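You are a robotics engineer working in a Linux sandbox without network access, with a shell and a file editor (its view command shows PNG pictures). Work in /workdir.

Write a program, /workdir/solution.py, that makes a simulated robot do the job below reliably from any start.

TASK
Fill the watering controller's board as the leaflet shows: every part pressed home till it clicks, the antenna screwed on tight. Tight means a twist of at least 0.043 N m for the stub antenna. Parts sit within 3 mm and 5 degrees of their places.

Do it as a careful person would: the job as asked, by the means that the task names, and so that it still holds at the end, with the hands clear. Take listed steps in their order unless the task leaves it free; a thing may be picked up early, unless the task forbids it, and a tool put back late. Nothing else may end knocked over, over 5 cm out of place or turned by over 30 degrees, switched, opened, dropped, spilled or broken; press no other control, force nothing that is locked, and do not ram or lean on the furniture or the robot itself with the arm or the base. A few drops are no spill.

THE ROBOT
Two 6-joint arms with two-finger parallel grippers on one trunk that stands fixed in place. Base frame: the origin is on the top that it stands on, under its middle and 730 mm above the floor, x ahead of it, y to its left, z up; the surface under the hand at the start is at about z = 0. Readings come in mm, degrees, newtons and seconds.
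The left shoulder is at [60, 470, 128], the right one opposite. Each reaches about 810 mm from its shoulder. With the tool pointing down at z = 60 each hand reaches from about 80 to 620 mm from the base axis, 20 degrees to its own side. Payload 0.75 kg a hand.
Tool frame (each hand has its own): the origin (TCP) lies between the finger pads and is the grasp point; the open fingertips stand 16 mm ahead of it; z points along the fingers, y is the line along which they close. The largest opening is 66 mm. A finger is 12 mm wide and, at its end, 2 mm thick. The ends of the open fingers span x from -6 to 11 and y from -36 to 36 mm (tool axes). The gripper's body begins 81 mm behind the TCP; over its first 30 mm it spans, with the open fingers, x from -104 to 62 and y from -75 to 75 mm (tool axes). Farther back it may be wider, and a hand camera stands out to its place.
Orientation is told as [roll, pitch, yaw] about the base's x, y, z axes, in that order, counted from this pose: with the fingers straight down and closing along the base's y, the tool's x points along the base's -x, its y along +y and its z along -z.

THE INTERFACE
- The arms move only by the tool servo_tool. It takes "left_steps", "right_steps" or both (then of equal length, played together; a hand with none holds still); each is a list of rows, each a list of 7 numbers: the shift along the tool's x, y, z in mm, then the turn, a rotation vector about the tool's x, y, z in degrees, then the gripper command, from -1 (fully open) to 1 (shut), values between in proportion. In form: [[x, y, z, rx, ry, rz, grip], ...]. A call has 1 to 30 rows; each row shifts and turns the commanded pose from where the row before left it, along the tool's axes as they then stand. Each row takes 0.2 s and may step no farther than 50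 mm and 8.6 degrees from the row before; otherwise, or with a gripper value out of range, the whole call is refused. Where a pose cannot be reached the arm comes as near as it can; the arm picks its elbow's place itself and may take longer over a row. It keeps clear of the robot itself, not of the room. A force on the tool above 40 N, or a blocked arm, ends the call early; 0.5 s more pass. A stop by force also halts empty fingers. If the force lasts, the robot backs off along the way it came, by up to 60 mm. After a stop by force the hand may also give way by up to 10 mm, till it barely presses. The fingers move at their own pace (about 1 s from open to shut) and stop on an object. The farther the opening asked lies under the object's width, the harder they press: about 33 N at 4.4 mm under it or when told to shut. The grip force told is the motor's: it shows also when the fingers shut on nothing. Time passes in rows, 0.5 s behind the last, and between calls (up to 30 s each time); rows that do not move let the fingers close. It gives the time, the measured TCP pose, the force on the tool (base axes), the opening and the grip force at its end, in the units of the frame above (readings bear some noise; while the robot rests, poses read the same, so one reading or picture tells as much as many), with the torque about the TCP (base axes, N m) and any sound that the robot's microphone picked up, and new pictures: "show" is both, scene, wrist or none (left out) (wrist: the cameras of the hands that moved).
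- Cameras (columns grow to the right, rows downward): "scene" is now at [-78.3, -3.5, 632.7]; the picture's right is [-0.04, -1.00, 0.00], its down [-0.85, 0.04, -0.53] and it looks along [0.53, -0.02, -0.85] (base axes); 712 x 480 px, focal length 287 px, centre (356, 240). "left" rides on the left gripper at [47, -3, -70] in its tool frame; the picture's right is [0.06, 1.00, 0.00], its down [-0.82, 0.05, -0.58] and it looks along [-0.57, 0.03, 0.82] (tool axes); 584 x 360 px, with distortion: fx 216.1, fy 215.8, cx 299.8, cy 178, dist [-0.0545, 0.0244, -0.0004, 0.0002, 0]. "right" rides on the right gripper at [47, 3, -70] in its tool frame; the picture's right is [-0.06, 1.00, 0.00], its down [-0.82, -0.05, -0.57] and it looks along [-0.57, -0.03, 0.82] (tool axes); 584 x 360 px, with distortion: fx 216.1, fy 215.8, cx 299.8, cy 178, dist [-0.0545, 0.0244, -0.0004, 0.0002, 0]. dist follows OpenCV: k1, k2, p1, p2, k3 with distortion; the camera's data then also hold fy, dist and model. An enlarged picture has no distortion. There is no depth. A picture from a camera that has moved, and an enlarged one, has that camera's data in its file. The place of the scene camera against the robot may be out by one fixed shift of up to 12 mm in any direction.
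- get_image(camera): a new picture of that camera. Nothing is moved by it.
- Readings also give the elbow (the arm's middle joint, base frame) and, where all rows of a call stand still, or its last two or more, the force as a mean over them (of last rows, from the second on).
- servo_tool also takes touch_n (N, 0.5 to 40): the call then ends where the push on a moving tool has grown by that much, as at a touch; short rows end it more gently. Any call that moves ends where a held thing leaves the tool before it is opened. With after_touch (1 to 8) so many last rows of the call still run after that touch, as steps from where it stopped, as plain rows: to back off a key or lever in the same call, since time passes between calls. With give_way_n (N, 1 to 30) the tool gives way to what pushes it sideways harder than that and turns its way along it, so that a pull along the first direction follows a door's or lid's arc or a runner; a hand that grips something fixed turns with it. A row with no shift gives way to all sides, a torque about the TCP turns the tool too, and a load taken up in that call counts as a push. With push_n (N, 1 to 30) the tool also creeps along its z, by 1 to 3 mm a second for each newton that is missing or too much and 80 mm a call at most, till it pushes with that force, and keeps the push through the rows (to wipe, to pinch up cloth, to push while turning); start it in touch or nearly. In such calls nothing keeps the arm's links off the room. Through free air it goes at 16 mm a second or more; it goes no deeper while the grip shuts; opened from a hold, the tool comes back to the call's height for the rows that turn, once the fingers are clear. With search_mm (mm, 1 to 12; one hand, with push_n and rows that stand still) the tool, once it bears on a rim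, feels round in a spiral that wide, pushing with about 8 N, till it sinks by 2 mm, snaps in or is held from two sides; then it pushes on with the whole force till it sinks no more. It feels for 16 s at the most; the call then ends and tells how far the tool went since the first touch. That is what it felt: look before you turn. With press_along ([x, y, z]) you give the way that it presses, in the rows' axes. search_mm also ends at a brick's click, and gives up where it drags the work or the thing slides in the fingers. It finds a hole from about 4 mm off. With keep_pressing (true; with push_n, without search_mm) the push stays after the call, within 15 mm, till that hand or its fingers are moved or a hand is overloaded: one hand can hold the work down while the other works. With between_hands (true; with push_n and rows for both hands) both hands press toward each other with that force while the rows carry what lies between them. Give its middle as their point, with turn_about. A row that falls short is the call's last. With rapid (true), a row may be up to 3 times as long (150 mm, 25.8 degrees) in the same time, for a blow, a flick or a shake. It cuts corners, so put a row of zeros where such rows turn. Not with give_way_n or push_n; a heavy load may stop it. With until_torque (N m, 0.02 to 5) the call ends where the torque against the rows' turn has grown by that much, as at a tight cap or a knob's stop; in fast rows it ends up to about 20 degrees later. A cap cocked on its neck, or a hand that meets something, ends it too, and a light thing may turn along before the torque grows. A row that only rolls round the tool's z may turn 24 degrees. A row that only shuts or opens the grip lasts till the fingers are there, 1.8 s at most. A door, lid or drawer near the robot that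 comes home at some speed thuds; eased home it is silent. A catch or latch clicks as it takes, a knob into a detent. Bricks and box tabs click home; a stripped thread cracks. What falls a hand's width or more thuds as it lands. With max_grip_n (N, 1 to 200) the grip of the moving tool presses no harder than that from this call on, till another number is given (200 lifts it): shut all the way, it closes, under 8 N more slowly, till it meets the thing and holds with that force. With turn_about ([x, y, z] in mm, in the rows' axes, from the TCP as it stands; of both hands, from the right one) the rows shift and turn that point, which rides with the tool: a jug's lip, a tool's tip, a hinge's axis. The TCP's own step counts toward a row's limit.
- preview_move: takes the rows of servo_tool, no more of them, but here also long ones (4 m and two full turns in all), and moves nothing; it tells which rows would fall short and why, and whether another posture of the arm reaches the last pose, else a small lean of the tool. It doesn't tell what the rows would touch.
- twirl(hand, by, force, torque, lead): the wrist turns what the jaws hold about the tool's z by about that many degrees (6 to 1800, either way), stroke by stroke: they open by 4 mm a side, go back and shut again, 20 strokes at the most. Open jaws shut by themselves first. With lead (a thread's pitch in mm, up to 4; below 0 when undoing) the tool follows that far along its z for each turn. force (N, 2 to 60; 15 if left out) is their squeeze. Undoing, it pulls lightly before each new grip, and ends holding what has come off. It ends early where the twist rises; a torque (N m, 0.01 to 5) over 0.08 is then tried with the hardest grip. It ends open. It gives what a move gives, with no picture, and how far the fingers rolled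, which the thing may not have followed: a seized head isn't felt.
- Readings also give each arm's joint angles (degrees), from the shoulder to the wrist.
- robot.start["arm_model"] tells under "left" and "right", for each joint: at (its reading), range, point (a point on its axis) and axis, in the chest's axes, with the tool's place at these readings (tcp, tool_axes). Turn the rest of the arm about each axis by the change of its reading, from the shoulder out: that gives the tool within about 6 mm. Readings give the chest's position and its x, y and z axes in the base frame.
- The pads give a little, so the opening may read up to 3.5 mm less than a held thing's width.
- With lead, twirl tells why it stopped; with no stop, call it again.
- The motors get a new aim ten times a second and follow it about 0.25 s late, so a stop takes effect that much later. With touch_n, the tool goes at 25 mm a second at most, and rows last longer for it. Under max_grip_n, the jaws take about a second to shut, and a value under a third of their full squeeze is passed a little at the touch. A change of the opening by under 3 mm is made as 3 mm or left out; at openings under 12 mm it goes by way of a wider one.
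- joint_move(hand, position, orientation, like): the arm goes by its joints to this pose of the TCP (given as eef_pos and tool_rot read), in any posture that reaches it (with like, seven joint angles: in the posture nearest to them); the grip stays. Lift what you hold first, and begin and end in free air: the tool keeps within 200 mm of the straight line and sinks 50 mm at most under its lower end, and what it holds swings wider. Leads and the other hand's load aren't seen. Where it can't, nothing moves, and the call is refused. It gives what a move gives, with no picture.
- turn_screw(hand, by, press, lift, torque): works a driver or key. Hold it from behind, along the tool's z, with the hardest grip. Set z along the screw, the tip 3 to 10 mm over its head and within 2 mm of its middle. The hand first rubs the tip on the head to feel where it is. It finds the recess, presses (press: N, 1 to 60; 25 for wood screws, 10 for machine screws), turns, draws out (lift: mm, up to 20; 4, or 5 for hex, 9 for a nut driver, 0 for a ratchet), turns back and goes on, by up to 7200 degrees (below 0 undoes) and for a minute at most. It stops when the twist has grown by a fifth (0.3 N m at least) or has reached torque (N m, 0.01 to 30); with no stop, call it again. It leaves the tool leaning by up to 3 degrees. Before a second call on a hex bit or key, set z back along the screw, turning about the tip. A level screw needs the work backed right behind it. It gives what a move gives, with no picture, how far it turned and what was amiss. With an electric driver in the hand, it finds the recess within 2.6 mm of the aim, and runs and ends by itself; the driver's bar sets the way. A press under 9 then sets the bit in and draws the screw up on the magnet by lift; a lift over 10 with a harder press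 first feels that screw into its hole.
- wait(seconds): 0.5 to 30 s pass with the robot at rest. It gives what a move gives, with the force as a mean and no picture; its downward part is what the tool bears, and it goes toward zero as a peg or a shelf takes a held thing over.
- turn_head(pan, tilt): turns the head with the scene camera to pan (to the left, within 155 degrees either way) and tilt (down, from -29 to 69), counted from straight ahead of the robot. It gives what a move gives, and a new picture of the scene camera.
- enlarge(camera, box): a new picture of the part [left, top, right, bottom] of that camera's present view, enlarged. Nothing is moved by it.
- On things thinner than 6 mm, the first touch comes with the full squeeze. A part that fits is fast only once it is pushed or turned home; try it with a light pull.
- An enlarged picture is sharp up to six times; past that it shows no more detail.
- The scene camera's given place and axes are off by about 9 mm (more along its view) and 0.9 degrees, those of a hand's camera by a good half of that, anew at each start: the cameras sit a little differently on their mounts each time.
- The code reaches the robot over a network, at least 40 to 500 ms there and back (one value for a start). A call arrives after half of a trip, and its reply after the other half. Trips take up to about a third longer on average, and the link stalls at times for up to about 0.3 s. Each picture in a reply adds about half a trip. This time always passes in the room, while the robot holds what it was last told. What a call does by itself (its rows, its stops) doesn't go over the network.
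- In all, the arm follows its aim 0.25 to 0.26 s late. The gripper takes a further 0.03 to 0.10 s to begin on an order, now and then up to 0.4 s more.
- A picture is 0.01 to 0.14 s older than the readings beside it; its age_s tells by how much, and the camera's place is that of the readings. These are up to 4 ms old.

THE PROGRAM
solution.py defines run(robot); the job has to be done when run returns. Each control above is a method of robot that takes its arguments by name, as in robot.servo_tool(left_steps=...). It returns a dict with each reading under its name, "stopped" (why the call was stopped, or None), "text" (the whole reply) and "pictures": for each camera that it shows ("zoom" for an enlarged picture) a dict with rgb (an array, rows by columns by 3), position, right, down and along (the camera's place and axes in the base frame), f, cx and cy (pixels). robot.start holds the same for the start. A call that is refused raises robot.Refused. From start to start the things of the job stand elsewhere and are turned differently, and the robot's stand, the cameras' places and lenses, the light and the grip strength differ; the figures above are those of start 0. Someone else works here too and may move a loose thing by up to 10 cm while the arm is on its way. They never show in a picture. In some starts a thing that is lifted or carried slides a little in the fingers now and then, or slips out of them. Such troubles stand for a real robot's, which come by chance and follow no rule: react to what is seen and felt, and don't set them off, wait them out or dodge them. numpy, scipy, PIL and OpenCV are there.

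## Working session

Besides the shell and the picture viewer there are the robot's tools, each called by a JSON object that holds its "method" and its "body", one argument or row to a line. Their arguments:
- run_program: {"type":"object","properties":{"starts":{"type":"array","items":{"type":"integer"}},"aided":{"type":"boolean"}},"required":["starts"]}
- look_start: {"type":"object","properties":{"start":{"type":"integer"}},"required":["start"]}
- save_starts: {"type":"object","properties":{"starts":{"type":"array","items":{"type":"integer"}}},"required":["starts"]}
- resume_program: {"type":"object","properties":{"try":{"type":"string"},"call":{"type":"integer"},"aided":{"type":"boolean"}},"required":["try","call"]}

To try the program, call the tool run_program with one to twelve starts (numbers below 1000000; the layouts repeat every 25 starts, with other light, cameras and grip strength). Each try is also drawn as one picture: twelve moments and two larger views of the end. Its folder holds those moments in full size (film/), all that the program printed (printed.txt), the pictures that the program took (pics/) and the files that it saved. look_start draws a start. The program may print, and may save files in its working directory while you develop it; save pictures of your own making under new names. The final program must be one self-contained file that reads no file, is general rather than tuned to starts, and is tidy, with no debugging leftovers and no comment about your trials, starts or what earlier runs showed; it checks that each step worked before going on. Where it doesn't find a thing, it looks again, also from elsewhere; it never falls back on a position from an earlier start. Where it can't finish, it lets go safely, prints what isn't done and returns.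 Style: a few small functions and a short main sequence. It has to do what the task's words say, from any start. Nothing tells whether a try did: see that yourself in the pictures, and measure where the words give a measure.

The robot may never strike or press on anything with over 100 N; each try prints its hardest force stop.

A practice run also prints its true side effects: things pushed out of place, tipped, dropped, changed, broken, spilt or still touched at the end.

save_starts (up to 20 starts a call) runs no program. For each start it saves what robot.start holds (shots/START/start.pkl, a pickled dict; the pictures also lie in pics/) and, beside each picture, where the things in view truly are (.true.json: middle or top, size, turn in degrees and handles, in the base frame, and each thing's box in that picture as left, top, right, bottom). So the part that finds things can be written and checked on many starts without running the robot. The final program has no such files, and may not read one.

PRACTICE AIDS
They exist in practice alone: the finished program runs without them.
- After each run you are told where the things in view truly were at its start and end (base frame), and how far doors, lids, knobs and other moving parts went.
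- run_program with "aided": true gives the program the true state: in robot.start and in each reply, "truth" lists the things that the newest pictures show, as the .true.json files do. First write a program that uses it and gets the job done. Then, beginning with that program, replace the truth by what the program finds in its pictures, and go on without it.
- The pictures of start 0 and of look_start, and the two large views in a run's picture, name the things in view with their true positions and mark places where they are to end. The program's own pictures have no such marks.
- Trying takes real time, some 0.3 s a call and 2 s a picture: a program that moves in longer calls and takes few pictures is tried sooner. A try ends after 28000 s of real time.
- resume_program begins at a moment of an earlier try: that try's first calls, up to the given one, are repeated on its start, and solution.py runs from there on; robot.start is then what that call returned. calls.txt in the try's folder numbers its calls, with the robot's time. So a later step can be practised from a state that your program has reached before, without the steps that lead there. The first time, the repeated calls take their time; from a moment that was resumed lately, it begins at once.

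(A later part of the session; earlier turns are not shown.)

View /workdir/runs/004_start0/film.png

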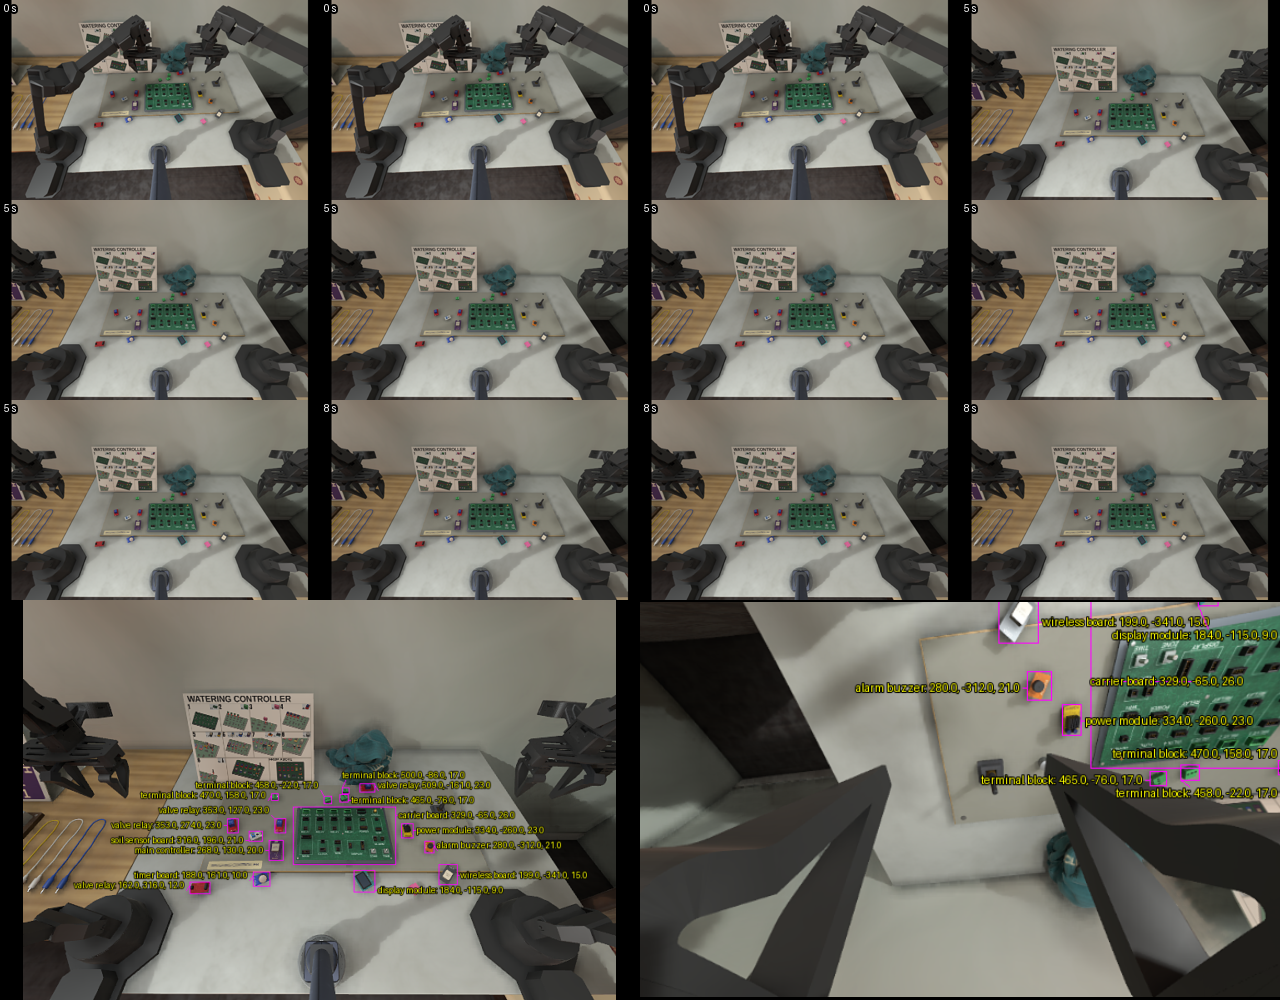

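View /workdir/runs/004_start0/pics/004_zoom.png

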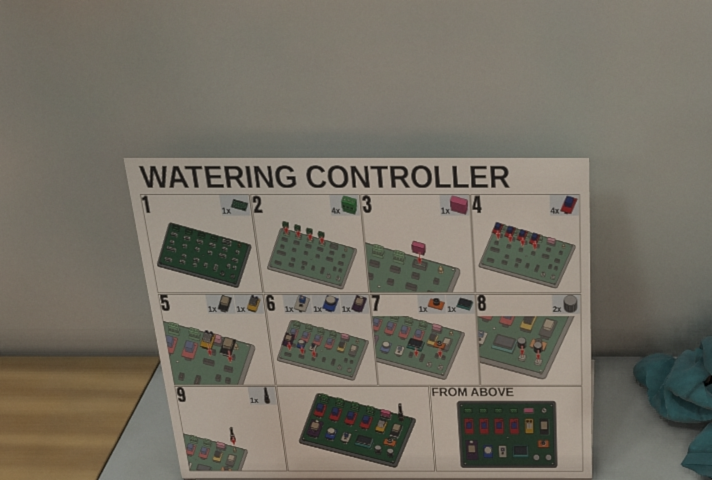

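View /workdir/runs/004_start0/pics/009_zoom.png

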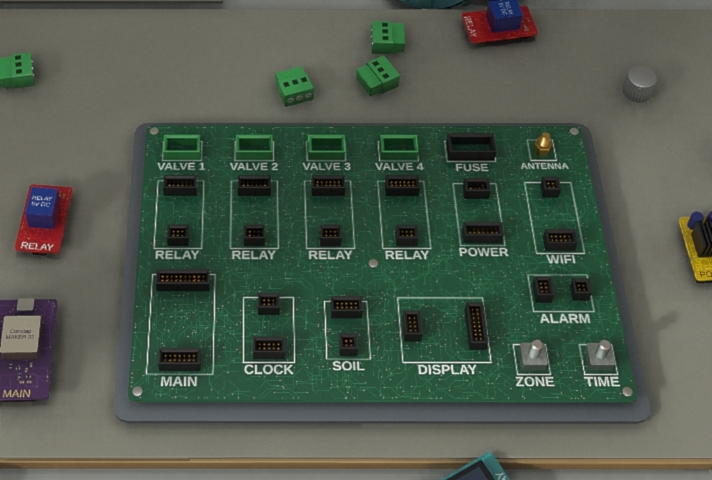

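View /workdir/runs/004_start0/pics/010_zoom.png

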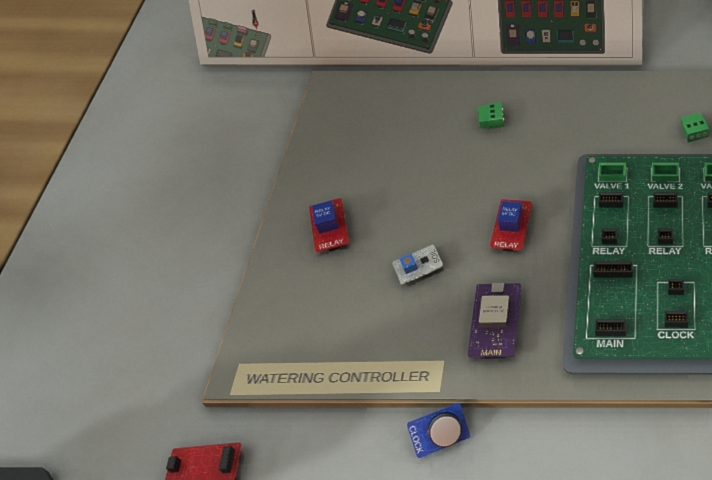

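View /workdir/runs/004_start0/pics/011_zoom.png

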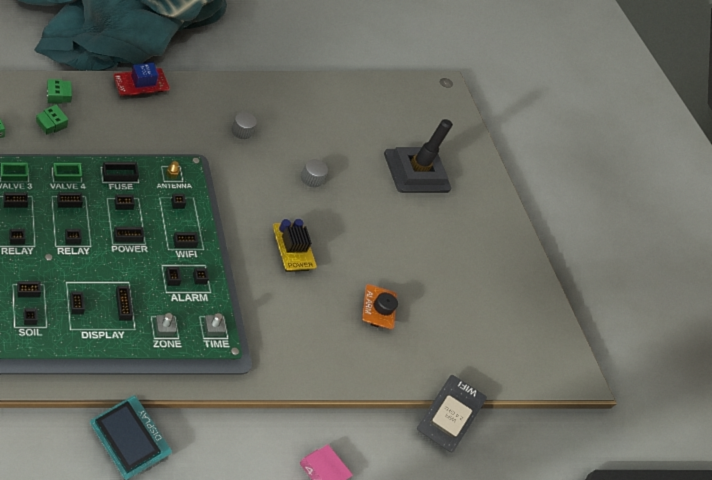

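```bash
cd /workdir; cat > solution.py <<'EOF'
import numpy as np
from PIL import Image
def proj(c, p):
    d=np.array(p)-c['position']
    return c['cx']+c['f']*d@c['right']/(d@c['along']), c['cy']+c['f']*d@c['down']/(d@c['along'])
def run(robot):
    r = robot.joint_move(hand='left', position=[250,420,300], orientation=[0,0,0])
    r = robot.joint_move(hand='right', position=[250,-420,300], orientation=[0,0,0])
    r = robot.turn_head(pan=0, tilt=50)
    for y in (120,165):
        for x in (195,275):
            r = robot.enlarge(camera='scene', box=[x,y,x+80,y+54])
    r = robot.joint_move(hand='left', position=[440,190,190], orientation=[0,-30,0])
    print(r['text'])
    r = robot.get_image(camera='left')
    for y in (0,120,240):
        for x in (100,290):
            r = robot.enlarge(camera='left', box=[x,y,x+194,y+120])
EOF
```

```text
(no output)
```

{"method": "run_program", "body": {
  "starts": [0]
}}

```text
start 0: the program ran to its end; ended at 10 s after 15 calls; force stops 0; side effects: none; picture: runs/005_start0/film.png
truly, at the start (base frame, mm): carrier board middle [329.0, -65.0, 26.0], turned -90.0 degrees; valve relay middle [353.0, 127.0, 23.0], turned -95.0 degrees; terminal block middle [470.0, 158.0, 17.0], turned 10.0 degrees; valve relay middle [162.0, 316.0, 12.0], turned 6.0 degrees; terminal block middle [458.0, -22.0, 17.0], turned -71.0 degrees; valve relay middle [353.0, 274.0, 23.0], turned -70.0 degrees; terminal block middle [465.0, -76.0, 17.0], turned 29.0 degrees; valve relay middle [509.0, -161.0, 23.0], turned -171.0 degrees; terminal block middle [500.0, -86.0, 17.0], turned 178.0 degrees; power module middle [334.0, -260.0, 23.0], turned -88.0 degrees; wireless board middle [199.0, -341.0, 15.0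], turned 49.0 degrees; main controller middle [268.0, 130.0, 20.0], turned -89.0 degrees; timer board middle [188.0, 161.0, 10.0], turned -158.0 degrees; soil sensor board middle [316.0, 196.0, 21.0], turned 29.0 degrees; display module middle [184.0, -115.0, 9.0], turned 28.0 degrees; alarm buzzer middle [280.0, -312.0, 21.0], turned 159.0 degrees
truly, at the end (base frame, mm): carrier board middle [329.0, -65.0, 26.0], turned -90.0 degrees; valve relay middle [353.0, 127.0, 23.0], turned -95.0 degrees; terminal block middle [470.0, 158.0, 17.0], turned 10.0 degrees; valve relay middle [162.0, 316.0, 12.0], turned 6.0 degrees; terminal block middle [458.0, -22.0, 17.0], turned -71.0 degrees; valve relay middle [353.0, 274.0, 23.0], turned -70.0 degrees; terminal block middle [465.0, -76.0, 17.0], turned 29.0 degrees; valve relay middle [509.0, -161.0, 23.0], turned -171.0 degrees; terminal block middle [500.0, -86.0, 17.0], turned 178.0 degrees; power module middle [334.0, -260.0, 23.0], turned -88.0 degrees; wireless board middle [199.0, -341.0, 15.0], turned 49.0 degrees; main controller middle [268.0, 130.0, 20.0], turned -89.0 degrees; timer board middle [188.0, 161.0, 10.0], turned -158.0 degrees; soil sensor board middle [316.0, 196.0, 21.0], turned 29.0 degrees; display module middle [184.0, -115.0, 9.0], turned 28.0 degrees; alarm buzzer middle [280.0, -312.0, 21.0], turned 159.0 degrees
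time: 8.2
left_eef_pos: [436.0, 193.4, 181.5]
left_tool_rot: [1.0, -28.6, -0.4]
left_force: [-8.6, 7.2, -2.7]
left_ft_torque: [0.1, 0.21, 0.07]
left_finger_gap: 66.0
left_finger_force: 0.0
left_joint angles: [44.9, 8.2, 0.0, 93.3, -23.6, 60.2, 53.3]
left_elbow: [132.1, 398.1, 416.0]
right_eef_pos: [251.3, -418.9, 297.3]
right_tool_rot: [0.0, 0.5, 0.0]
right_force: [5.5, 2.5, 3.8]
right_ft_torque: [0.08, -0.21, 0.0]
right_finger_gap: 66.0
right_finger_force: 0.0
right_joint angles: [14.8, -28.4, 0.0, 103.6, 0.1, 105.4, 14.8]
right_elbow: [-27.0, -492.9, 420.0]
chest position: [0.0, 0.2, 127.9]
chest axes: [[1.0, 0.0, 0.0], [0.0, 1.0, 0.0], [0.0, 0.0, 1.0]]
head pan, tilt: [-0.1, 50.0]
```

```bash
cd /workdir; mkdir -p tools tmp; cat > tools/mont.py <<'EOF'
import sys
from PIL import Image, ImageDraw
def mont(files, out, cols, scale=1.0, label=False):
    ims=[Image.open(f).convert('RGB') if isinstance(f,str) else Image.fromarray(f) for f in files]
    ims=[i.resize((int(i.width*scale),int(i.height*scale)),Image.LANCZOS) for i in ims]
    w=max(i.width for i in ims);h=max(i.height for i in ims)
    rows=(len(ims)+cols-1)//cols
    M=Image.new('RGB',(w*cols,h*rows))
    for k,i in enumerate(ims):
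        if label and isinstance(files[k],str): ImageDraw.Draw(i).text((2,2),files[k].split('/')[-1],fill=(255,255,0))
        M.paste(i,(k%cols*w,k//cols*h))
    M.save(out)
if __name__=='__main__':
    mont(sys.argv[4:],sys.argv[1],int(sys.argv[2]),float(sys.argv[3]),True)
EOF
ls runs/005_start0/pics/*.png; python3 tools/mont.py tmp/a.png 2 1 runs/005_start0/pics/00[4-7]_zoom.png; python3 tools/mont.py tmp/b.png 2 1 runs/005_start0/pics/01[0-5]_zoom.png
```

```text
runs/005_start0/pics/000_left.png
runs/005_start0/pics/000_right.png
runs/005_start0/pics/000_scene.png
runs/005_start0/pics/003_scene.png
runs/005_start0/pics/004_zoom.png
runs/005_start0/pics/005_zoom.png
runs/005_start0/pics/006_zoom.png
runs/005_start0/pics/007_zoom.png
runs/005_start0/pics/009_left.png
runs/005_start0/pics/010_zoom.png
runs/005_start0/pics/011_zoom.png
runs/005_start0/pics/012_zoom.png
runs/005_start0/pics/013_zoom.png
runs/005_start0/pics/014_zoom.png
runs/005_start0/pics/015_zoom.png
```

View /workdir/tmp/a.png

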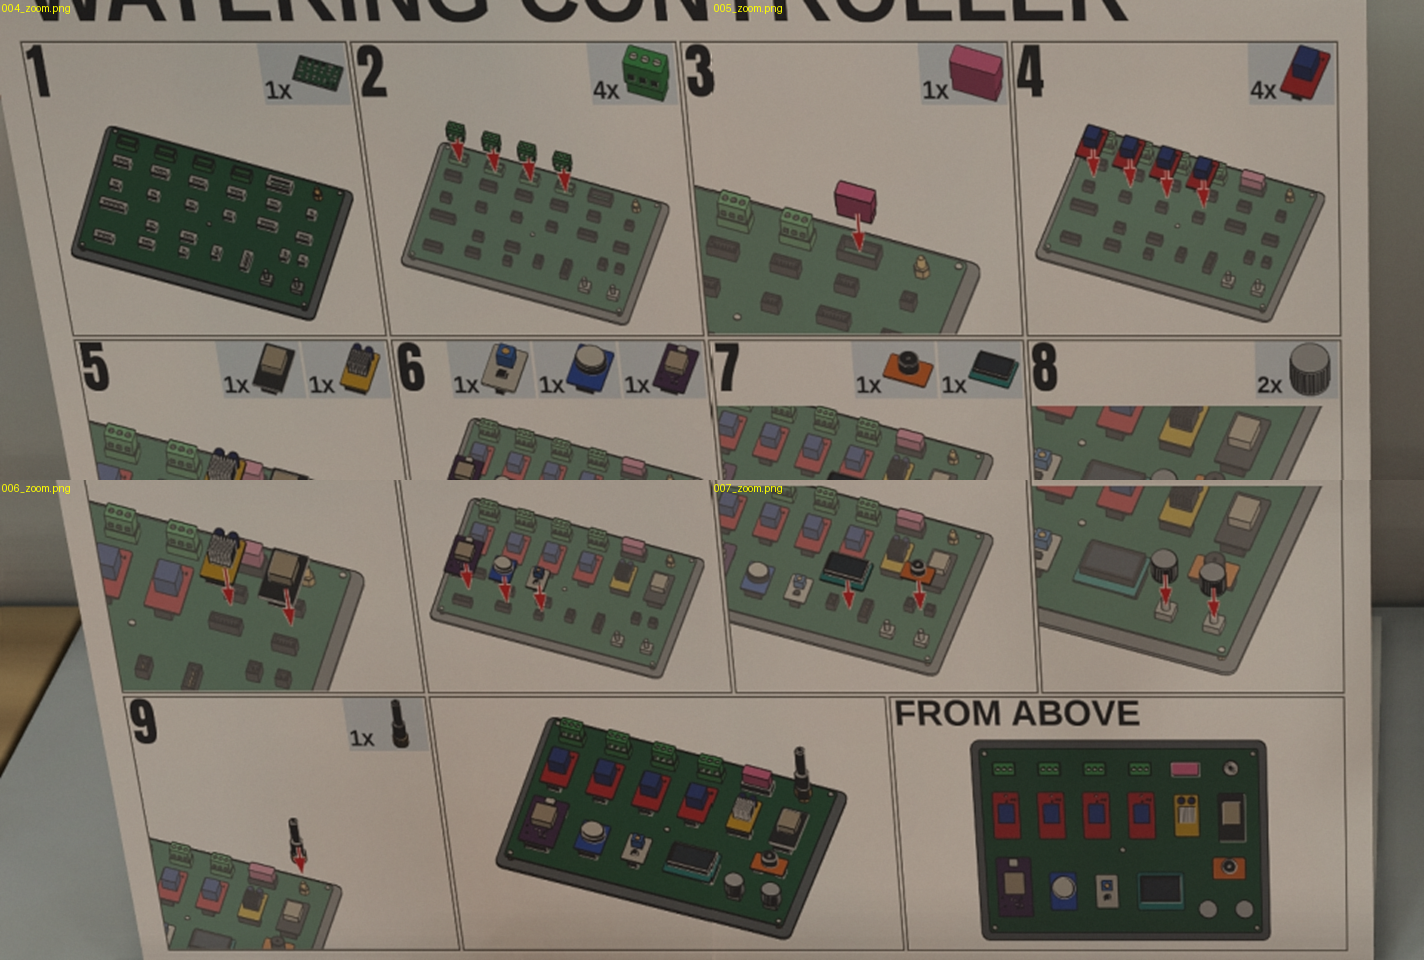

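View /workdir/tmp/b.png

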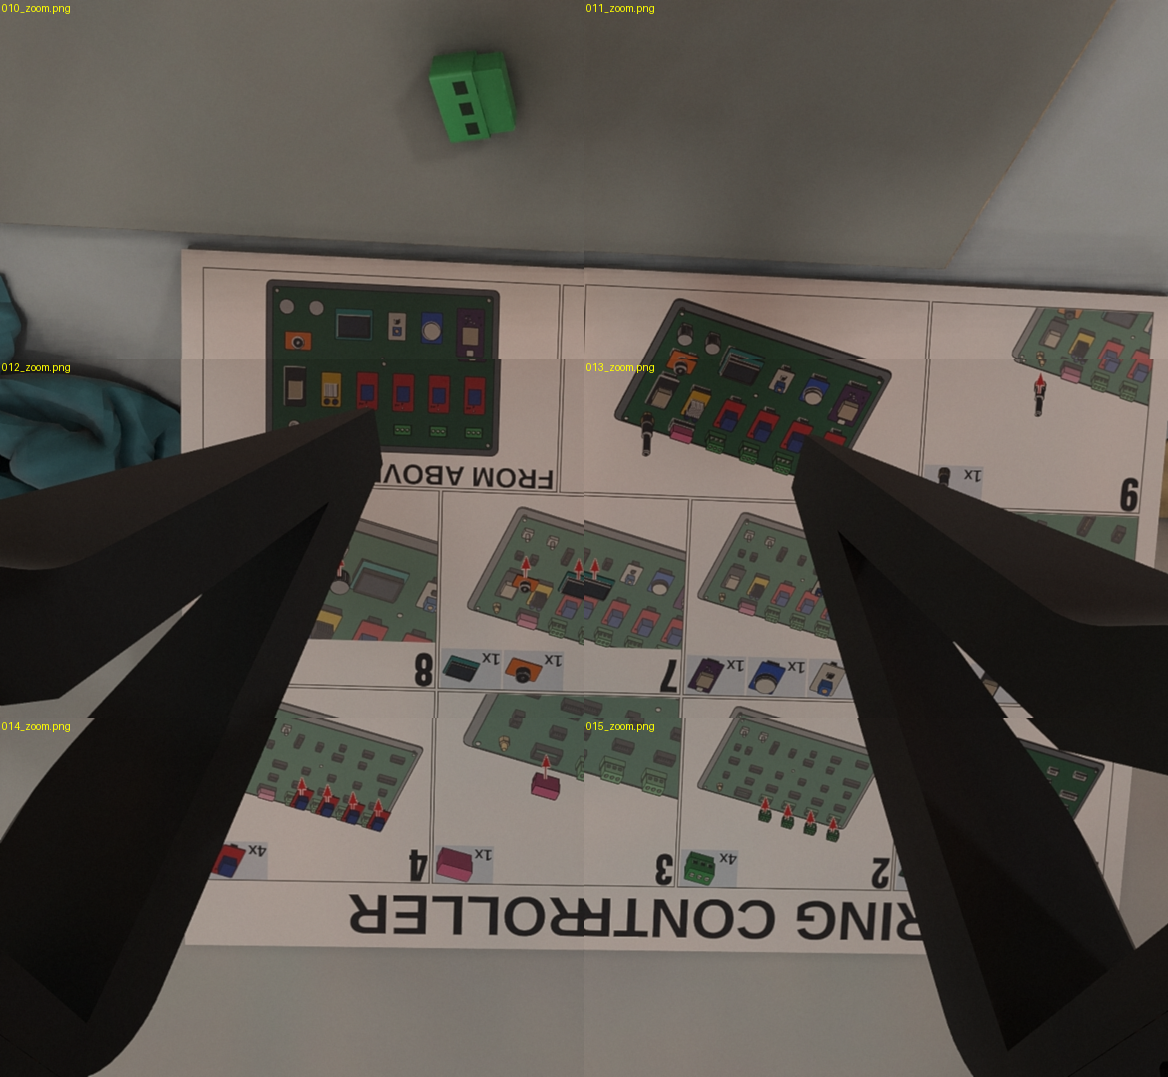

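```bash
cd /workdir; cat > solution.py <<'EOF'
import numpy as np, time
def proj(c, p):
    d=np.array(p)-c['position']
    return c['cx']+c['f']*d@c['right']/(d@c['along']), c['cy']+c['f']*d@c['down']/(d@c['along'])
def run(robot):
    t0=time.time()
    def show(tag,r,h='left'):
        print(tag, r['time'], r[h+'_eef_pos'], r[h+'_tool_rot'], r[h+'_force'], r[h+'_joint angles'], r[h+'_finger_gap'], r['stopped'])
    r = robot.joint_move(hand='right', position=[250,-420,300], orientation=[0,0,0])
    r = robot.turn_head(pan=10, tilt=35)
    c = r['pictures']['scene']
    for o in ([0,0,0],[0,0,-90],[0,0,90]):
        r = robot.joint_move(hand='left', position=[330,120,330], orientation=o)
        u,v=proj(c,[330,120,430])
        robot.enlarge(camera='scene', box=[int(u-133),int(v-90),int(u+133),int(v+90)])
    r = robot.joint_move(hand='left', position=[330,120,120], orientation=[0,0,0]); show('jm',r)
    print(robot.preview_move(left_steps=[[0,0,0,0,0,0,-1]]))
    print(robot.preview_move(left_steps=[[-500,0,0,0,0,0,-1]])['text'])
    for i in range(2):
        r = robot.servo_tool(left_steps=[[0,0,0,0,0,0,-1]]); show('zero',r)
    for ax in range(3):
        for s in [1]*6+[-1]*8:
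            row=[0,0,0,0,0,0,-1]; row[ax]=s
            r = robot.servo_tool(left_steps=[row]); show('ax%d %d'%(ax,s),r)
    r=robot.wait(seconds=5); show('wait',r)
    print(r['text'], r.keys())
    print(time.time()-t0)
EOF
```

```text
(no output)
```

{"method": "run_program", "body": {
  "starts": [0]
}}

```text
start 0: the program ran to its end; ended at 60 s after 56 calls; force stops 0; side effects: none; picture: runs/006_start0/film.png
truly, at the start (base frame, mm): carrier board middle [329.0, -65.0, 26.0], turned -90.0 degrees; valve relay middle [353.0, 127.0, 23.0], turned -95.0 degrees; terminal block middle [470.0, 158.0, 17.0], turned 10.0 degrees; valve relay middle [162.0, 316.0, 12.0], turned 6.0 degrees; terminal block middle [458.0, -22.0, 17.0], turned -71.0 degrees; valve relay middle [353.0, 274.0, 23.0], turned -70.0 degrees; terminal block middle [465.0, -76.0, 17.0], turned 29.0 degrees; valve relay middle [509.0, -161.0, 23.0], turned -171.0 degrees; terminal block middle [500.0, -86.0, 17.0], turned 178.0 degrees; power module middle [334.0, -260.0, 23.0], turned -88.0 degrees; wireless board middle [199.0, -341.0, 15.0], turned 49.0 degrees; main controller middle [268.0, 130.0, 20.0], turned -89.0 degrees; timer board middle [188.0, 161.0, 10.0], turned -158.0 degrees; soil sensor board middle [316.0, 196.0, 21.0], turned 29.0 degrees; display module middle [184.0, -115.0, 9.0], turned 28.0 degrees; alarm buzzer middle [280.0, -312.0, 21.0], turned 159.0 degrees
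truly, at the end (base frame, mm): carrier board middle [329.0, -65.0, 26.0], turned -90.0 degrees; valve relay middle [353.0, 127.0, 23.0], turned -95.0 degrees; terminal block middle [470.0, 158.0, 17.0], turned 10.0 degrees; valve relay middle [162.0, 316.0, 12.0], turned 6.0 degrees; terminal block middle [458.0, -22.0, 17.0], turned -71.0 degrees; valve relay middle [353.0, 274.0, 23.0], turned -70.0 degrees; terminal block middle [465.0, -76.0, 17.0], turned 29.0 degrees; valve relay middle [509.0, -161.0, 23.0], turned -171.0 degrees; terminal block middle [500.0, -86.0, 17.0], turned 178.0 degrees; power module middle [334.0, -260.0, 23.0], turned -88.0 degrees; wireless board middle [199.0, -341.0, 15.0], turned 49.0 degrees; main controller middle [268.0, 130.0, 20.0], turned -89.0 degrees; timer board middle [188.0, 161.0, 10.0], turned -158.0 degrees; soil sensor board middle [316.0, 196.0, 21.0], turned 29.0 degrees; display module middle [184.0, -115.0, 9.0], turned 28.0 degrees; alarm buzzer middle [280.0, -312.0, 21.0], turned 159.0 degrees
.2, 120.1, 111.2] [0.5, 0.3, 0.0] [0.9, -0.8, 3.7] [52.3, 19.4, 0.0, 86.2, 0.0, 75.1, 52.3] 66.0 None
ax2 1 46.4 [331.4, 119.8, 111.0] [0.4, 0.2, 0.0] [1.7, -0.8, 3.8] [52.3, 19.4, 0.0, 86.2, 0.0, 75.0, 52.3] 66.0 None
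ax2 -1 47.3 [331.3, 119.8, 110.8] [0.4, 0.2, 0.0] [-1.6, 2.1, 1.5] [52.3, 19.4, 0.0, 86.2, 0.0, 74.9, 52.3] 66.0 None
ax2 -1 48.2 [331.3, 119.8, 110.7] [0.5, 0.3, 0.0] [-1.1, 1.7, 0.8] [52.3, 19.4, 0.0, 86.2, 0.0, 74.9, 52.3] 66.0 None
ax2 -1 49.2 [330.9, 120.3, 110.7] [0.6, 0.3, 0.0] [-2.8, 3.6, -0.8] [52.3, 19.4, 0.0, 86.2, 0.0, 75.1, 52.3] 66.0 None
ax2 -1 50.1 [330.6, 120.8, 110.7] [0.8, 0.5, 0.0] [-6.3, 9.2, -2.2] [52.3, 19.4, 0.0, 86.2, 0.0, 75.3, 52.3] 66.0 None
ax2 -1 51.0 [330.4, 121.0, 110.8] [0.8, 0.5, 0.0] [-4.5, 5.7, -3.1] [52.3, 19.4, 0.0, 86.2, 0.0, 75.4, 52.3] 66.0 None
ax2 -1 52.0 [330.2, 121.3, 111.2] [0.9, 0.6, 0.0] [-7.6, 9.4, -3.7] [52.3, 19.4, 0.0, 86.0, 0.0, 75.7, 52.3] 66.0 None
ax2 -1 53.0 [329.9, 121.6, 111.7] [1.1, 0.7, 0.0] [-5.8, 8.6, -3.0] [52.3, 19.4, 0.0, 86.0, 0.0, 75.9, 52.3] 66.0 None
ax2 -1 53.9 [329.4, 121.9, 112.0] [1.2, 0.8, 0.0] [-6.1, 7.3, -4.0] [52.3, 19.4, 0.0, 85.9, 0.0, 76.1, 52.3] 66.0 None
wait 59.6 [329.9, 121.1, 113.2] [1.1, 0.7, 0.0] [-2.9, 4.2, -2.7] [52.3, 19.4, 0.0, 85.7, 0.0, 76.2, 52.3] 66.0 None
time: 59.6
left_eef_pos: [329.9, 121.1, 113.2]
left_tool_rot: [1.1, 0.7, 0.0]
left_force: [-2.9, 4.2, -2.7]
left_mean force: [-4.12, 5.66, -3.45]
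left_ft_torque: [-0.14, -0.08, -0.02]
left_finger_gap: 66.0
left_finger_force: 0.1
left_joint angles: [52.3, 19.4, 0.0, 85.7, 0.0, 76.2, 52.3]
left_elbow: [155.1, 347.2, 391.2]
right_eef_pos: [249.9, -419.9, 297.0]
right_tool_rot: [0.0, 0.7, -0.2]
right_force: [0.3, 0.9, 0.6]
right_mean force: [0.81, 0.3, 0.13]
right_ft_torque: [0.02, 0.0, -0.05]
right_finger_gap: 66.0
right_finger_force: 0.0
right_joint angles: [14.6, -28.6, 0.0, 103.7, 0.1, 105.5, 14.9]
right_elbow: [-28.1, -492.9, 420.2]
chest position: [0.0, 0.2, 127.9]
chest axes: [[1.0, 0.0, 0.0], [0.0, 1.0, 0.0], [0.0, 0.0, 1.0]]
head pan, tilt: [10.0, 35.1] dict_keys(['stopped', 'text', 'time', 'left_eef_pos', 'left_tool_rot', 'left_force', 'left_mean force', 'left_ft_torque', 'left_finger_gap', 'left_finger_force', 'left_joint angles', 'left_elbow', 'right_eef_pos', 'right_tool_rot', 'right_force', 'right_mean force', 'right_ft_torque', 'right_finger_gap', 'right_finger_force', 'right_joint angles', 'right_elbow', 'chest position', 'chest axes', 'head pan, tilt', 'pictures'])
49.4445219039917
```

```bash
cd /workdir; d=$(ls -d runs/* | tail -1); cat $d/printed.txt | cut -c1-700 | head -80;  python3 tools/mont.py tmp/a.png 2 1 $d/pics/*_zoom.png
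```

```text
jm 12.7 [328.8, 119.4, 106.3] [1.7, 1.2, 0.2] [9.7, -14.0, 0.2] [52.5, 20.4, 0.0, 85.6, 0.0, 76.1, 52.7] 66.0 None
{'stopped': None, 'text': 'every row is in reach', 'every row is in reach': '', 'pictures': {}}
left hand would fall short: row 1 (row 1: the arm is stretched; short by 314.0 mm and 0.0 degrees; no clear posture reaches the last pose from here)
zero 14.1 [328.2, 120.2, 105.7] [1.5, 1.1, 0.0] [8.5, -10.2, -1.2] [52.5, 20.1, 0.0, 86.1, 0.0, 75.6, 52.5] 66.0 None
zero 15.0 [328.2, 120.3, 105.8] [1.5, 1.0, 0.1] [6.9, -10.0, -1.2] [52.5, 20.1, 0.0, 86.2, 0.0, 75.6, 52.5] 66.0 None
ax0 1 15.9 [328.2, 120.4, 105.9] [1.5, 1.0, 0.1] [9.0, -12.6, 0.5] [52.5, 20.1, 0.0, 86.2, 0.0, 75.6, 52.5] 66.0 None
ax0 1 16.9 [327.9, 120.9, 105.9] [1.5, 1.1, 0.1] [10.2, -13.8, -0.3] [52.5, 20.0, 0.0, 86.3, 0.0, 75.6, 52.5] 66.0 None
ax0 1 17.8 [327.4, 121.6, 106.0] [1.5, 1.0, 0.1] [10.7, -13.1, 0.8] [52.5, 19.8, 0.0, 86.6, 0.0, 75.5, 52.5] 66.0 None
ax0 1 18.7 [327.1, 121.5, 106.0] [1.5, 1.0, 0.1] [10.5, -12.6, -0.5] [52.6, 19.8, 0.0, 86.6, 0.0, 75.5, 52.6] 66.0 None
ax0 1 19.6 [325.7, 121.2, 106.3] [1.5, 1.0, 0.1] [11.2, -13.6, 0.6] [52.7, 19.7, 0.0, 86.7, 0.0, 75.5, 52.7] 66.0 None
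ax0 1 20.5 [324.2, 120.6, 105.7] [1.5, 1.0, 0.1] [10.2, -12.7, 0.0] [52.9, 19.6, 0.0, 86.9, 0.0, 75.3, 52.9] 66.0 None
ax0 -1 21.4 [324.1, 120.7, 105.8] [1.5, 1.0, 0.1] [5.2, -6.7, -2.8] [52.9, 19.6, 0.0, 86.9, 0.0, 75.3, 52.9] 66.0 None
ax0 -1 22.4 [324.1, 120.7, 105.9] [1.5, 1.0, 0.1] [3.5, -5.6, -3.4] [52.9, 19.6, 0.0, 86.9, 0.0, 75.3, 52.9] 66.0 None
ax0 -1 23.3 [324.2, 120.7, 106.1] [1.4, 1.0, 0.0] [1.9, -3.5, -3.6] [52.9, 19.5, 0.0, 86.9, 0.0, 75.3, 52.9] 66.0 None
ax0 -1 24.2 [325.2, 121.4, 106.5] [1.4, 1.0, 0.0] [-0.7, -0.5, -5.1] [52.8, 19.5, 0.0, 86.9, 0.0, 75.3, 52.7] 66.0 None
ax0 -1 25.1 [325.3, 121.3, 106.7] [1.4, 1.0, 0.0] [1.1, -0.5, -4.8] [52.8, 19.5, 0.0, 86.9, 0.0, 75.3, 52.7] 66.0 None
ax0 -1 26.1 [325.7, 121.5, 106.9] [1.4, 1.0, 0.0] [-4.1, 3.2, -5.3] [52.7, 19.5, 0.0, 86.9, 0.0, 75.4, 52.6] 66.0 None
ax0 -1 27.0 [327.6, 122.3, 107.8] [1.3, 0.9, 0.0] [-5.1, 4.9, -5.5] [52.5, 19.5, 0.0, 86.7, 0.0, 75.4, 52.4] 66.0 None
ax0 -1 27.9 [328.2, 122.5, 108.0] [1.3, 0.9, 0.0] [-3.8, 4.5, -4.6] [52.4, 19.5, 0.0, 86.7, 0.0, 75.5, 52.3] 66.0 None
ax1 1 28.8 [328.7, 122.8, 108.3] [1.3, 0.9, 0.0] [-3.9, 4.7, -4.5] [52.3, 19.5, 0.0, 86.6, 0.0, 75.5, 52.3] 66.0 None
ax1 1 29.7 [329.7, 123.2, 108.4] [1.2, 0.9, 0.0] [-0.6, -0.1, -3.3] [52.1, 19.5, 0.0, 86.6, 0.0, 75.5, 52.1] 66.0 None
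ax1 1 30.6 [330.2, 123.8, 108.6] [1.2, 0.9, 0.0] [4.8, -7.1, 0.7] [52.0, 19.5, 0.0, 86.6, 0.0, 75.5, 52.0] 66.0 None
ax1 1 31.6 [330.2, 123.8, 108.6] [1.2, 0.8, 0.0] [6.4, -7.9, -0.1] [52.0, 19.4, 0.0, 86.6, 0.0, 75.5, 52.0] 66.0 None
ax1 1 32.6 [330.4, 124.2, 108.3] [1.2, 0.8, 0.0] [6.8, -11.4, -1.2] [52.0, 19.4, 0.0, 86.7, 0.0, 75.4, 52.0] 66.0 None
ax1 1 33.5 [329.7, 125.6, 106.3] [1.4, 1.0, 0.0] [10.1, -13.0, -1.1] [52.0, 19.4, 0.0, 87.1, 0.0, 75.2, 52.0] 66.0 None
ax1 -1 34.4 [329.9, 125.9, 106.4] [1.4, 1.0, 0.0] [4.4, -5.5, -0.8] [51.9, 19.4, 0.0, 87.2, 0.0, 75.2, 51.9] 66.0 None
ax1 -1 35.3 [329.9, 125.9, 106.6] [1.4, 1.0, 0.0] [0.4, -1.0, -2.8] [51.9, 19.4, 0.0, 87.2, 0.0, 75.2, 51.9] 66.0 None
ax1 -1 36.3 [330.0, 125.8, 106.8] [1.4, 1.0, 0.0] [0.4, -1.2, -3.0] [51.9, 19.3, 0.0, 87.1, 0.0, 75.2, 51.9] 66.0 None
ax1 -1 37.2 [329.9, 125.8, 106.7] [1.4, 1.0, 0.0] [-2.9, 3.8, -5.0] [51.9, 19.3, 0.0, 87.1, 0.0, 75.3, 51.9] 66.0 None
ax1 -1 38.1 [330.3, 125.2, 108.1] [1.3, 0.9, 0.0] [-3.7, 6.0, -5.3] [51.9, 19.3, 0.0, 86.8, 0.0, 75.4, 51.9] 66.0 None
ax1 -1 39.0 [330.8, 124.7, 109.0] [1.2, 0.8, 0.0] [-4.4, 6.8, -4.6] [51.9, 19.3, 0.0, 86.7, 0.0, 75.5, 51.9] 66.0 None
ax1 -1 39.9 [330.5, 123.3, 110.4] [1.1, 0.7, 0.1] [-5.8, 8.0, -3.7] [52.1, 19.3, 0.0, 86.4, 0.0, 75.6, 52.1] 66.0 None
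ax1 -1 40.8 [330.4, 122.9, 111.0] [1.0, 0.7, 0.1] [-4.7, 6.5, -4.0] [52.1, 19.3, 0.0, 86.3, 0.0, 75.7, 52.2] 66.0 None
ax2 1 41.8 [330.3, 122.4, 111.3] [1.0, 0.7, 0.1] [-5.5, 8.5, -0.9] [52.2, 19.3, 0.0, 86.2, 0.0, 75.7, 52.2] 66.0 None
ax2 1 42.7 [330.2, 121.9, 111.4] [1.0, 0.6, 0.1] [-4.8, 6.2, -0.7] [52.2, 19.3, 0.0, 86.2, 0.0, 75.7, 52.3] 66.0 None
ax2 1 43.7 [330.3, 121.2, 111.4] [0.8, 0.5, 0.1] [-3.2, 3.2, 1.4] [52.3, 19.3, 0.0, 86.2, 0.0, 75.5, 52.3] 66.0 None
ax2 1 44.6 [330.5, 120.9, 111.4] [0.7, 0.5, 0.0] [-3.8, 5.8, 1.9] [52.3, 19.4, 0.0, 86.2, 0.0, 75.4, 52.3] 66.0 None
ax2 1 45.5 [331.2, 120.1, 111.2] [0.5, 0.3, 0.0] [0.9, -0.8, 3.7] [52.3, 19.4, 0.0, 86.2, 0.0, 75.1, 52.3] 66.0 None
ax2 1 46.4 [331.4, 119.8, 111.0] [0.4, 0.2, 0.0] [1.7, -0.8, 3.8] [52.3, 19.4, 0.0, 86.2, 0.0, 75.0, 52.3] 66.0 None
ax2 -1 47.3 [331.3, 119.8, 110.8] [0.4, 0.2, 0.0] [-1.6, 2.1, 1.5] [52.3, 19.4, 0.0, 86.2, 0.0, 74.9, 52.3] 66.0 None
ax2 -1 48.2 [331.3, 119.8, 110.7] [0.5, 0.3, 0.0] [-1.1, 1.7, 0.8] [52.3, 19.4, 0.0, 86.2, 0.0, 74.9, 52.3] 66.0 None
ax2 -1 49.2 [330.9, 120.3, 110.7] [0.6, 0.3, 0.0] [-2.8, 3.6, -0.8] [52.3, 19.4, 0.0, 86.2, 0.0, 75.1, 52.3] 66.0 None
ax2 -1 50.1 [330.6, 120.8, 110.7] [0.8, 0.5, 0.0] [-6.3, 9.2, -2.2] [52.3, 19.4, 0.0, 86.2, 0.0, 75.3, 52.3] 66.0 None
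ax2 -1 51.0 [330.4, 121.0, 110.8] [0.8, 0.5, 0.0] [-4.5, 5.7, -3.1] [52.3, 19.4, 0.0, 86.2, 0.0, 75.4, 52.3] 66.0 None
ax2 -1 52.0 [330.2, 121.3, 111.2] [0.9, 0.6, 0.0] [-7.6, 9.4, -3.7] [52.3, 19.4, 0.0, 86.0, 0.0, 75.7, 52.3] 66.0 None
ax2 -1 53.0 [329.9, 121.6, 111.7] [1.1, 0.7, 0.0] [-5.8, 8.6, -3.0] [52.3, 19.4, 0.0, 86.0, 0.0, 75.9, 52.3] 66.0 None
ax2 -1 53.9 [329.4, 121.9, 112.0] [1.2, 0.8, 0.0] [-6.1, 7.3, -4.0] [52.3, 19.4, 0.0, 85.9, 0.0, 76.1, 52.3] 66.0 None
wait 59.6 [329.9, 121.1, 113.2] [1.1, 0.7, 0.0] [-2.9, 4.2, -2.7] [52.3, 19.4, 0.0, 85.7, 0.0, 76.2, 52.3] 66.0 None
time: 59.6
left_eef_pos: [329.9, 121.1, 113.2]
left_tool_rot: [1.1, 0.7, 0.0]
left_force: [-2.9, 4.2, -2.7]
left_mean force: [-4.12, 5.66, -3.45]
left_ft_torque: [-0.14, -0.08, -0.02]
left_finger_gap: 66.0
left_finger_force: 0.1
left_joint angles: [52.3, 19.4, 0.0, 85.7, 0.0, 76.2, 52.3]
left_elbow: [155.1, 347.2, 391.2]
right_eef_pos: [249.9, -419.9, 297.0]
right_tool_rot: [0.0, 0.7, -0.2]
right_force: [0.3, 0.9, 0.6]
right_mean force: [0.81, 0.3, 0.13]
right_ft_torque: [0.02, 0.0, -0.05]
right_finger_gap: 66.0
right_finger_force: 0.0
right_joint angles: [14.6, -28.6, 0.0, 103.7, 0.1, 105.5, 14.9]
right_elbow: [-28.1, -492.9, 420.2]
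chest position: [0.0, 0.2, 127.9]
chest axes: [[1.0, 0.0, 0.0], [0.0, 1.0, 0.0], [0.0, 0.0, 1.0]]
head pan, tilt: [10.0, 35.1] dict_keys(['stopped', 'text', 'time', 'left_eef_pos', 'left_tool_rot', 'left_force', 'left_mean force', 'left_ft_torque', 'left_finger_gap', 'left_finger_force', 'left_joint angles', 'left_elbow', 'right_eef_pos', 'right_tool_rot', 'right_force', 'right_mean force', 'right_ft_torque', 'right_finger_gap', 'right_finger_force', 'right_joint angles', 'right_elbow', 'chest position', 'chest axes', 'head pan, tilt', 'pictures'])
49.4445219039917
```

View /workdir/tmp/a.png

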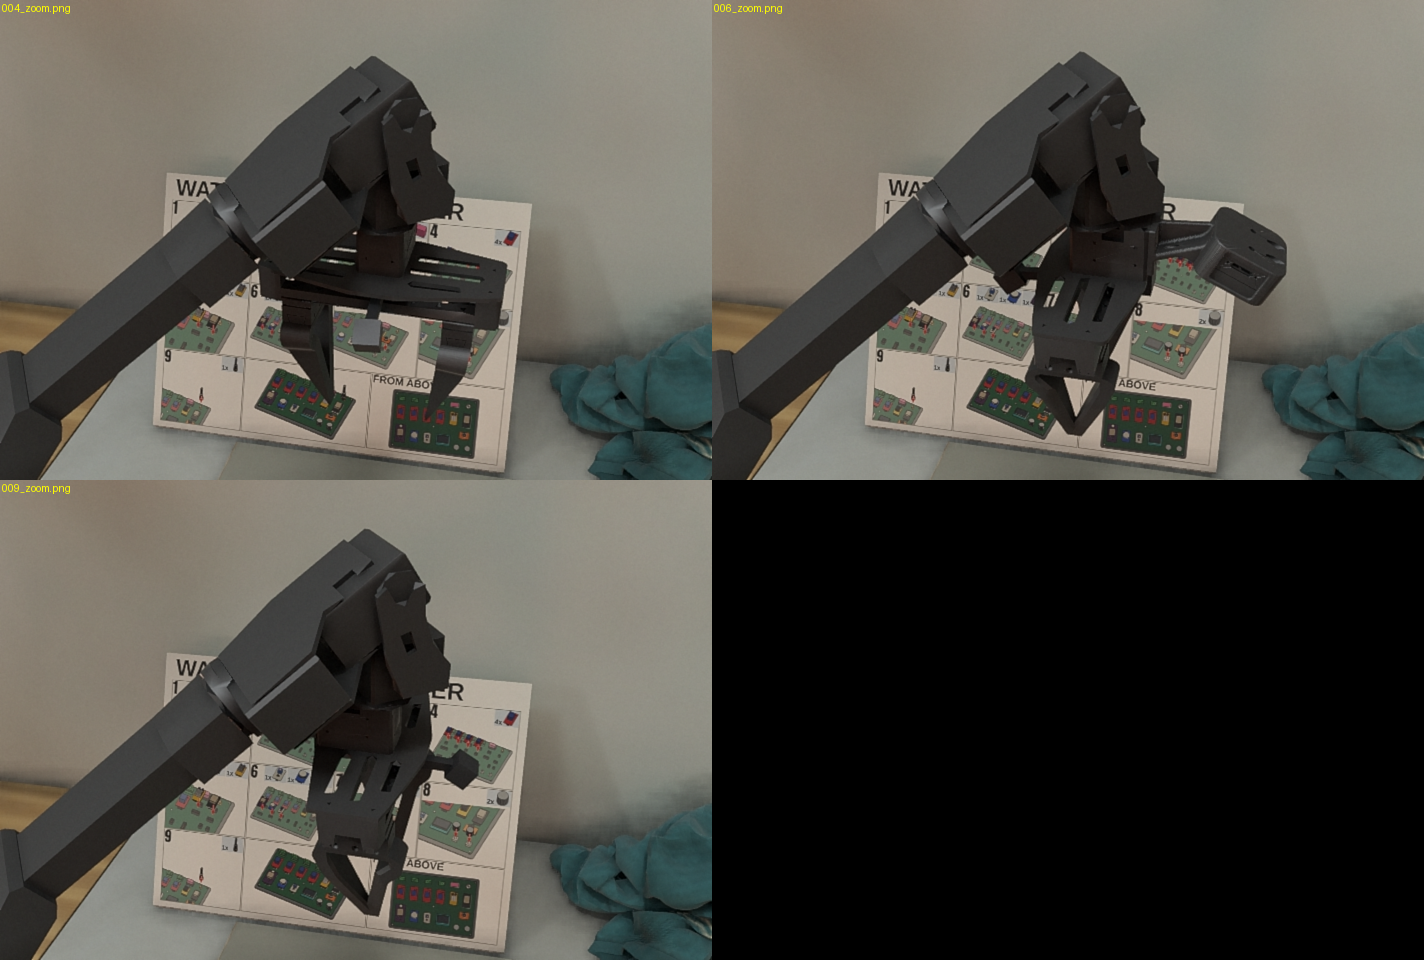

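```bash
cd /workdir; python3 - <<'EOF'
import sys; sys.path.insert(0,'tools')
from mont import mont
import pickle
ims=[pickle.load(open(f'shots/{s}/start.pkl','rb'))['pictures']['scene']['rgb'][20:380,110:610] for s in range(2,14)]
mont(ims,'tmp/a.png',3,1)
for s in range(25):
    d=pickle.load(open(f'shots/{s}/start.pkl','rb'))
    p=d['pictures']
    print(s,p['scene']['f'],p['scene']['position'],p['left']['f'],p['left']['fy'],p['left']['cx'],p['left']['cy'],p['right']['f'],d['head pan, tilt'], d['left_eef_pos'], d['right_eef_pos']) if s<6 else None
EOF
```

```text
0 287.4 [-78.3  -3.5 632.7] 216.1 215.8 299.8 178.0 216.1 [-2.4, 58.1] [347.4, 56.8, 221.4] [300.8, -184.1, 261.3]
1 291.3 [-85.8  14.  627. ] 216.1 215.8 299.8 178.0 216.1 [10.7, 62.3] [319.4, 150.3, 267.0] [328.3, -129.1, 244.4]
2 284.2 [-74.1   7.5 637.2] 216.1 215.8 299.8 178.0 216.1 [5.0, 55.1] [297.0, 192.1, 298.1] [279.8, -67.2, 272.1]
3 349.1 [-85.8   2.7 626. ] 216.1 215.8 299.8 178.0 216.1 [2.1, 63.1] [370.4, 191.8, 222.9] [318.7, -150.3, 223.3]
4 298.1 [-89.3  13.5 624.2] 216.1 215.8 299.8 178.0 216.1 [10.9, 64.5] [339.1, 94.2, 222.2] [298.1, -190.1, 304.2]
5 368.4 [-71.9  -3.6 639.4] 216.1 215.8 299.8 178.0 216.1 [-2.3, 53.6] [345.7, 68.4, 221.6] [349.9, -227.3, 223.3]
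```

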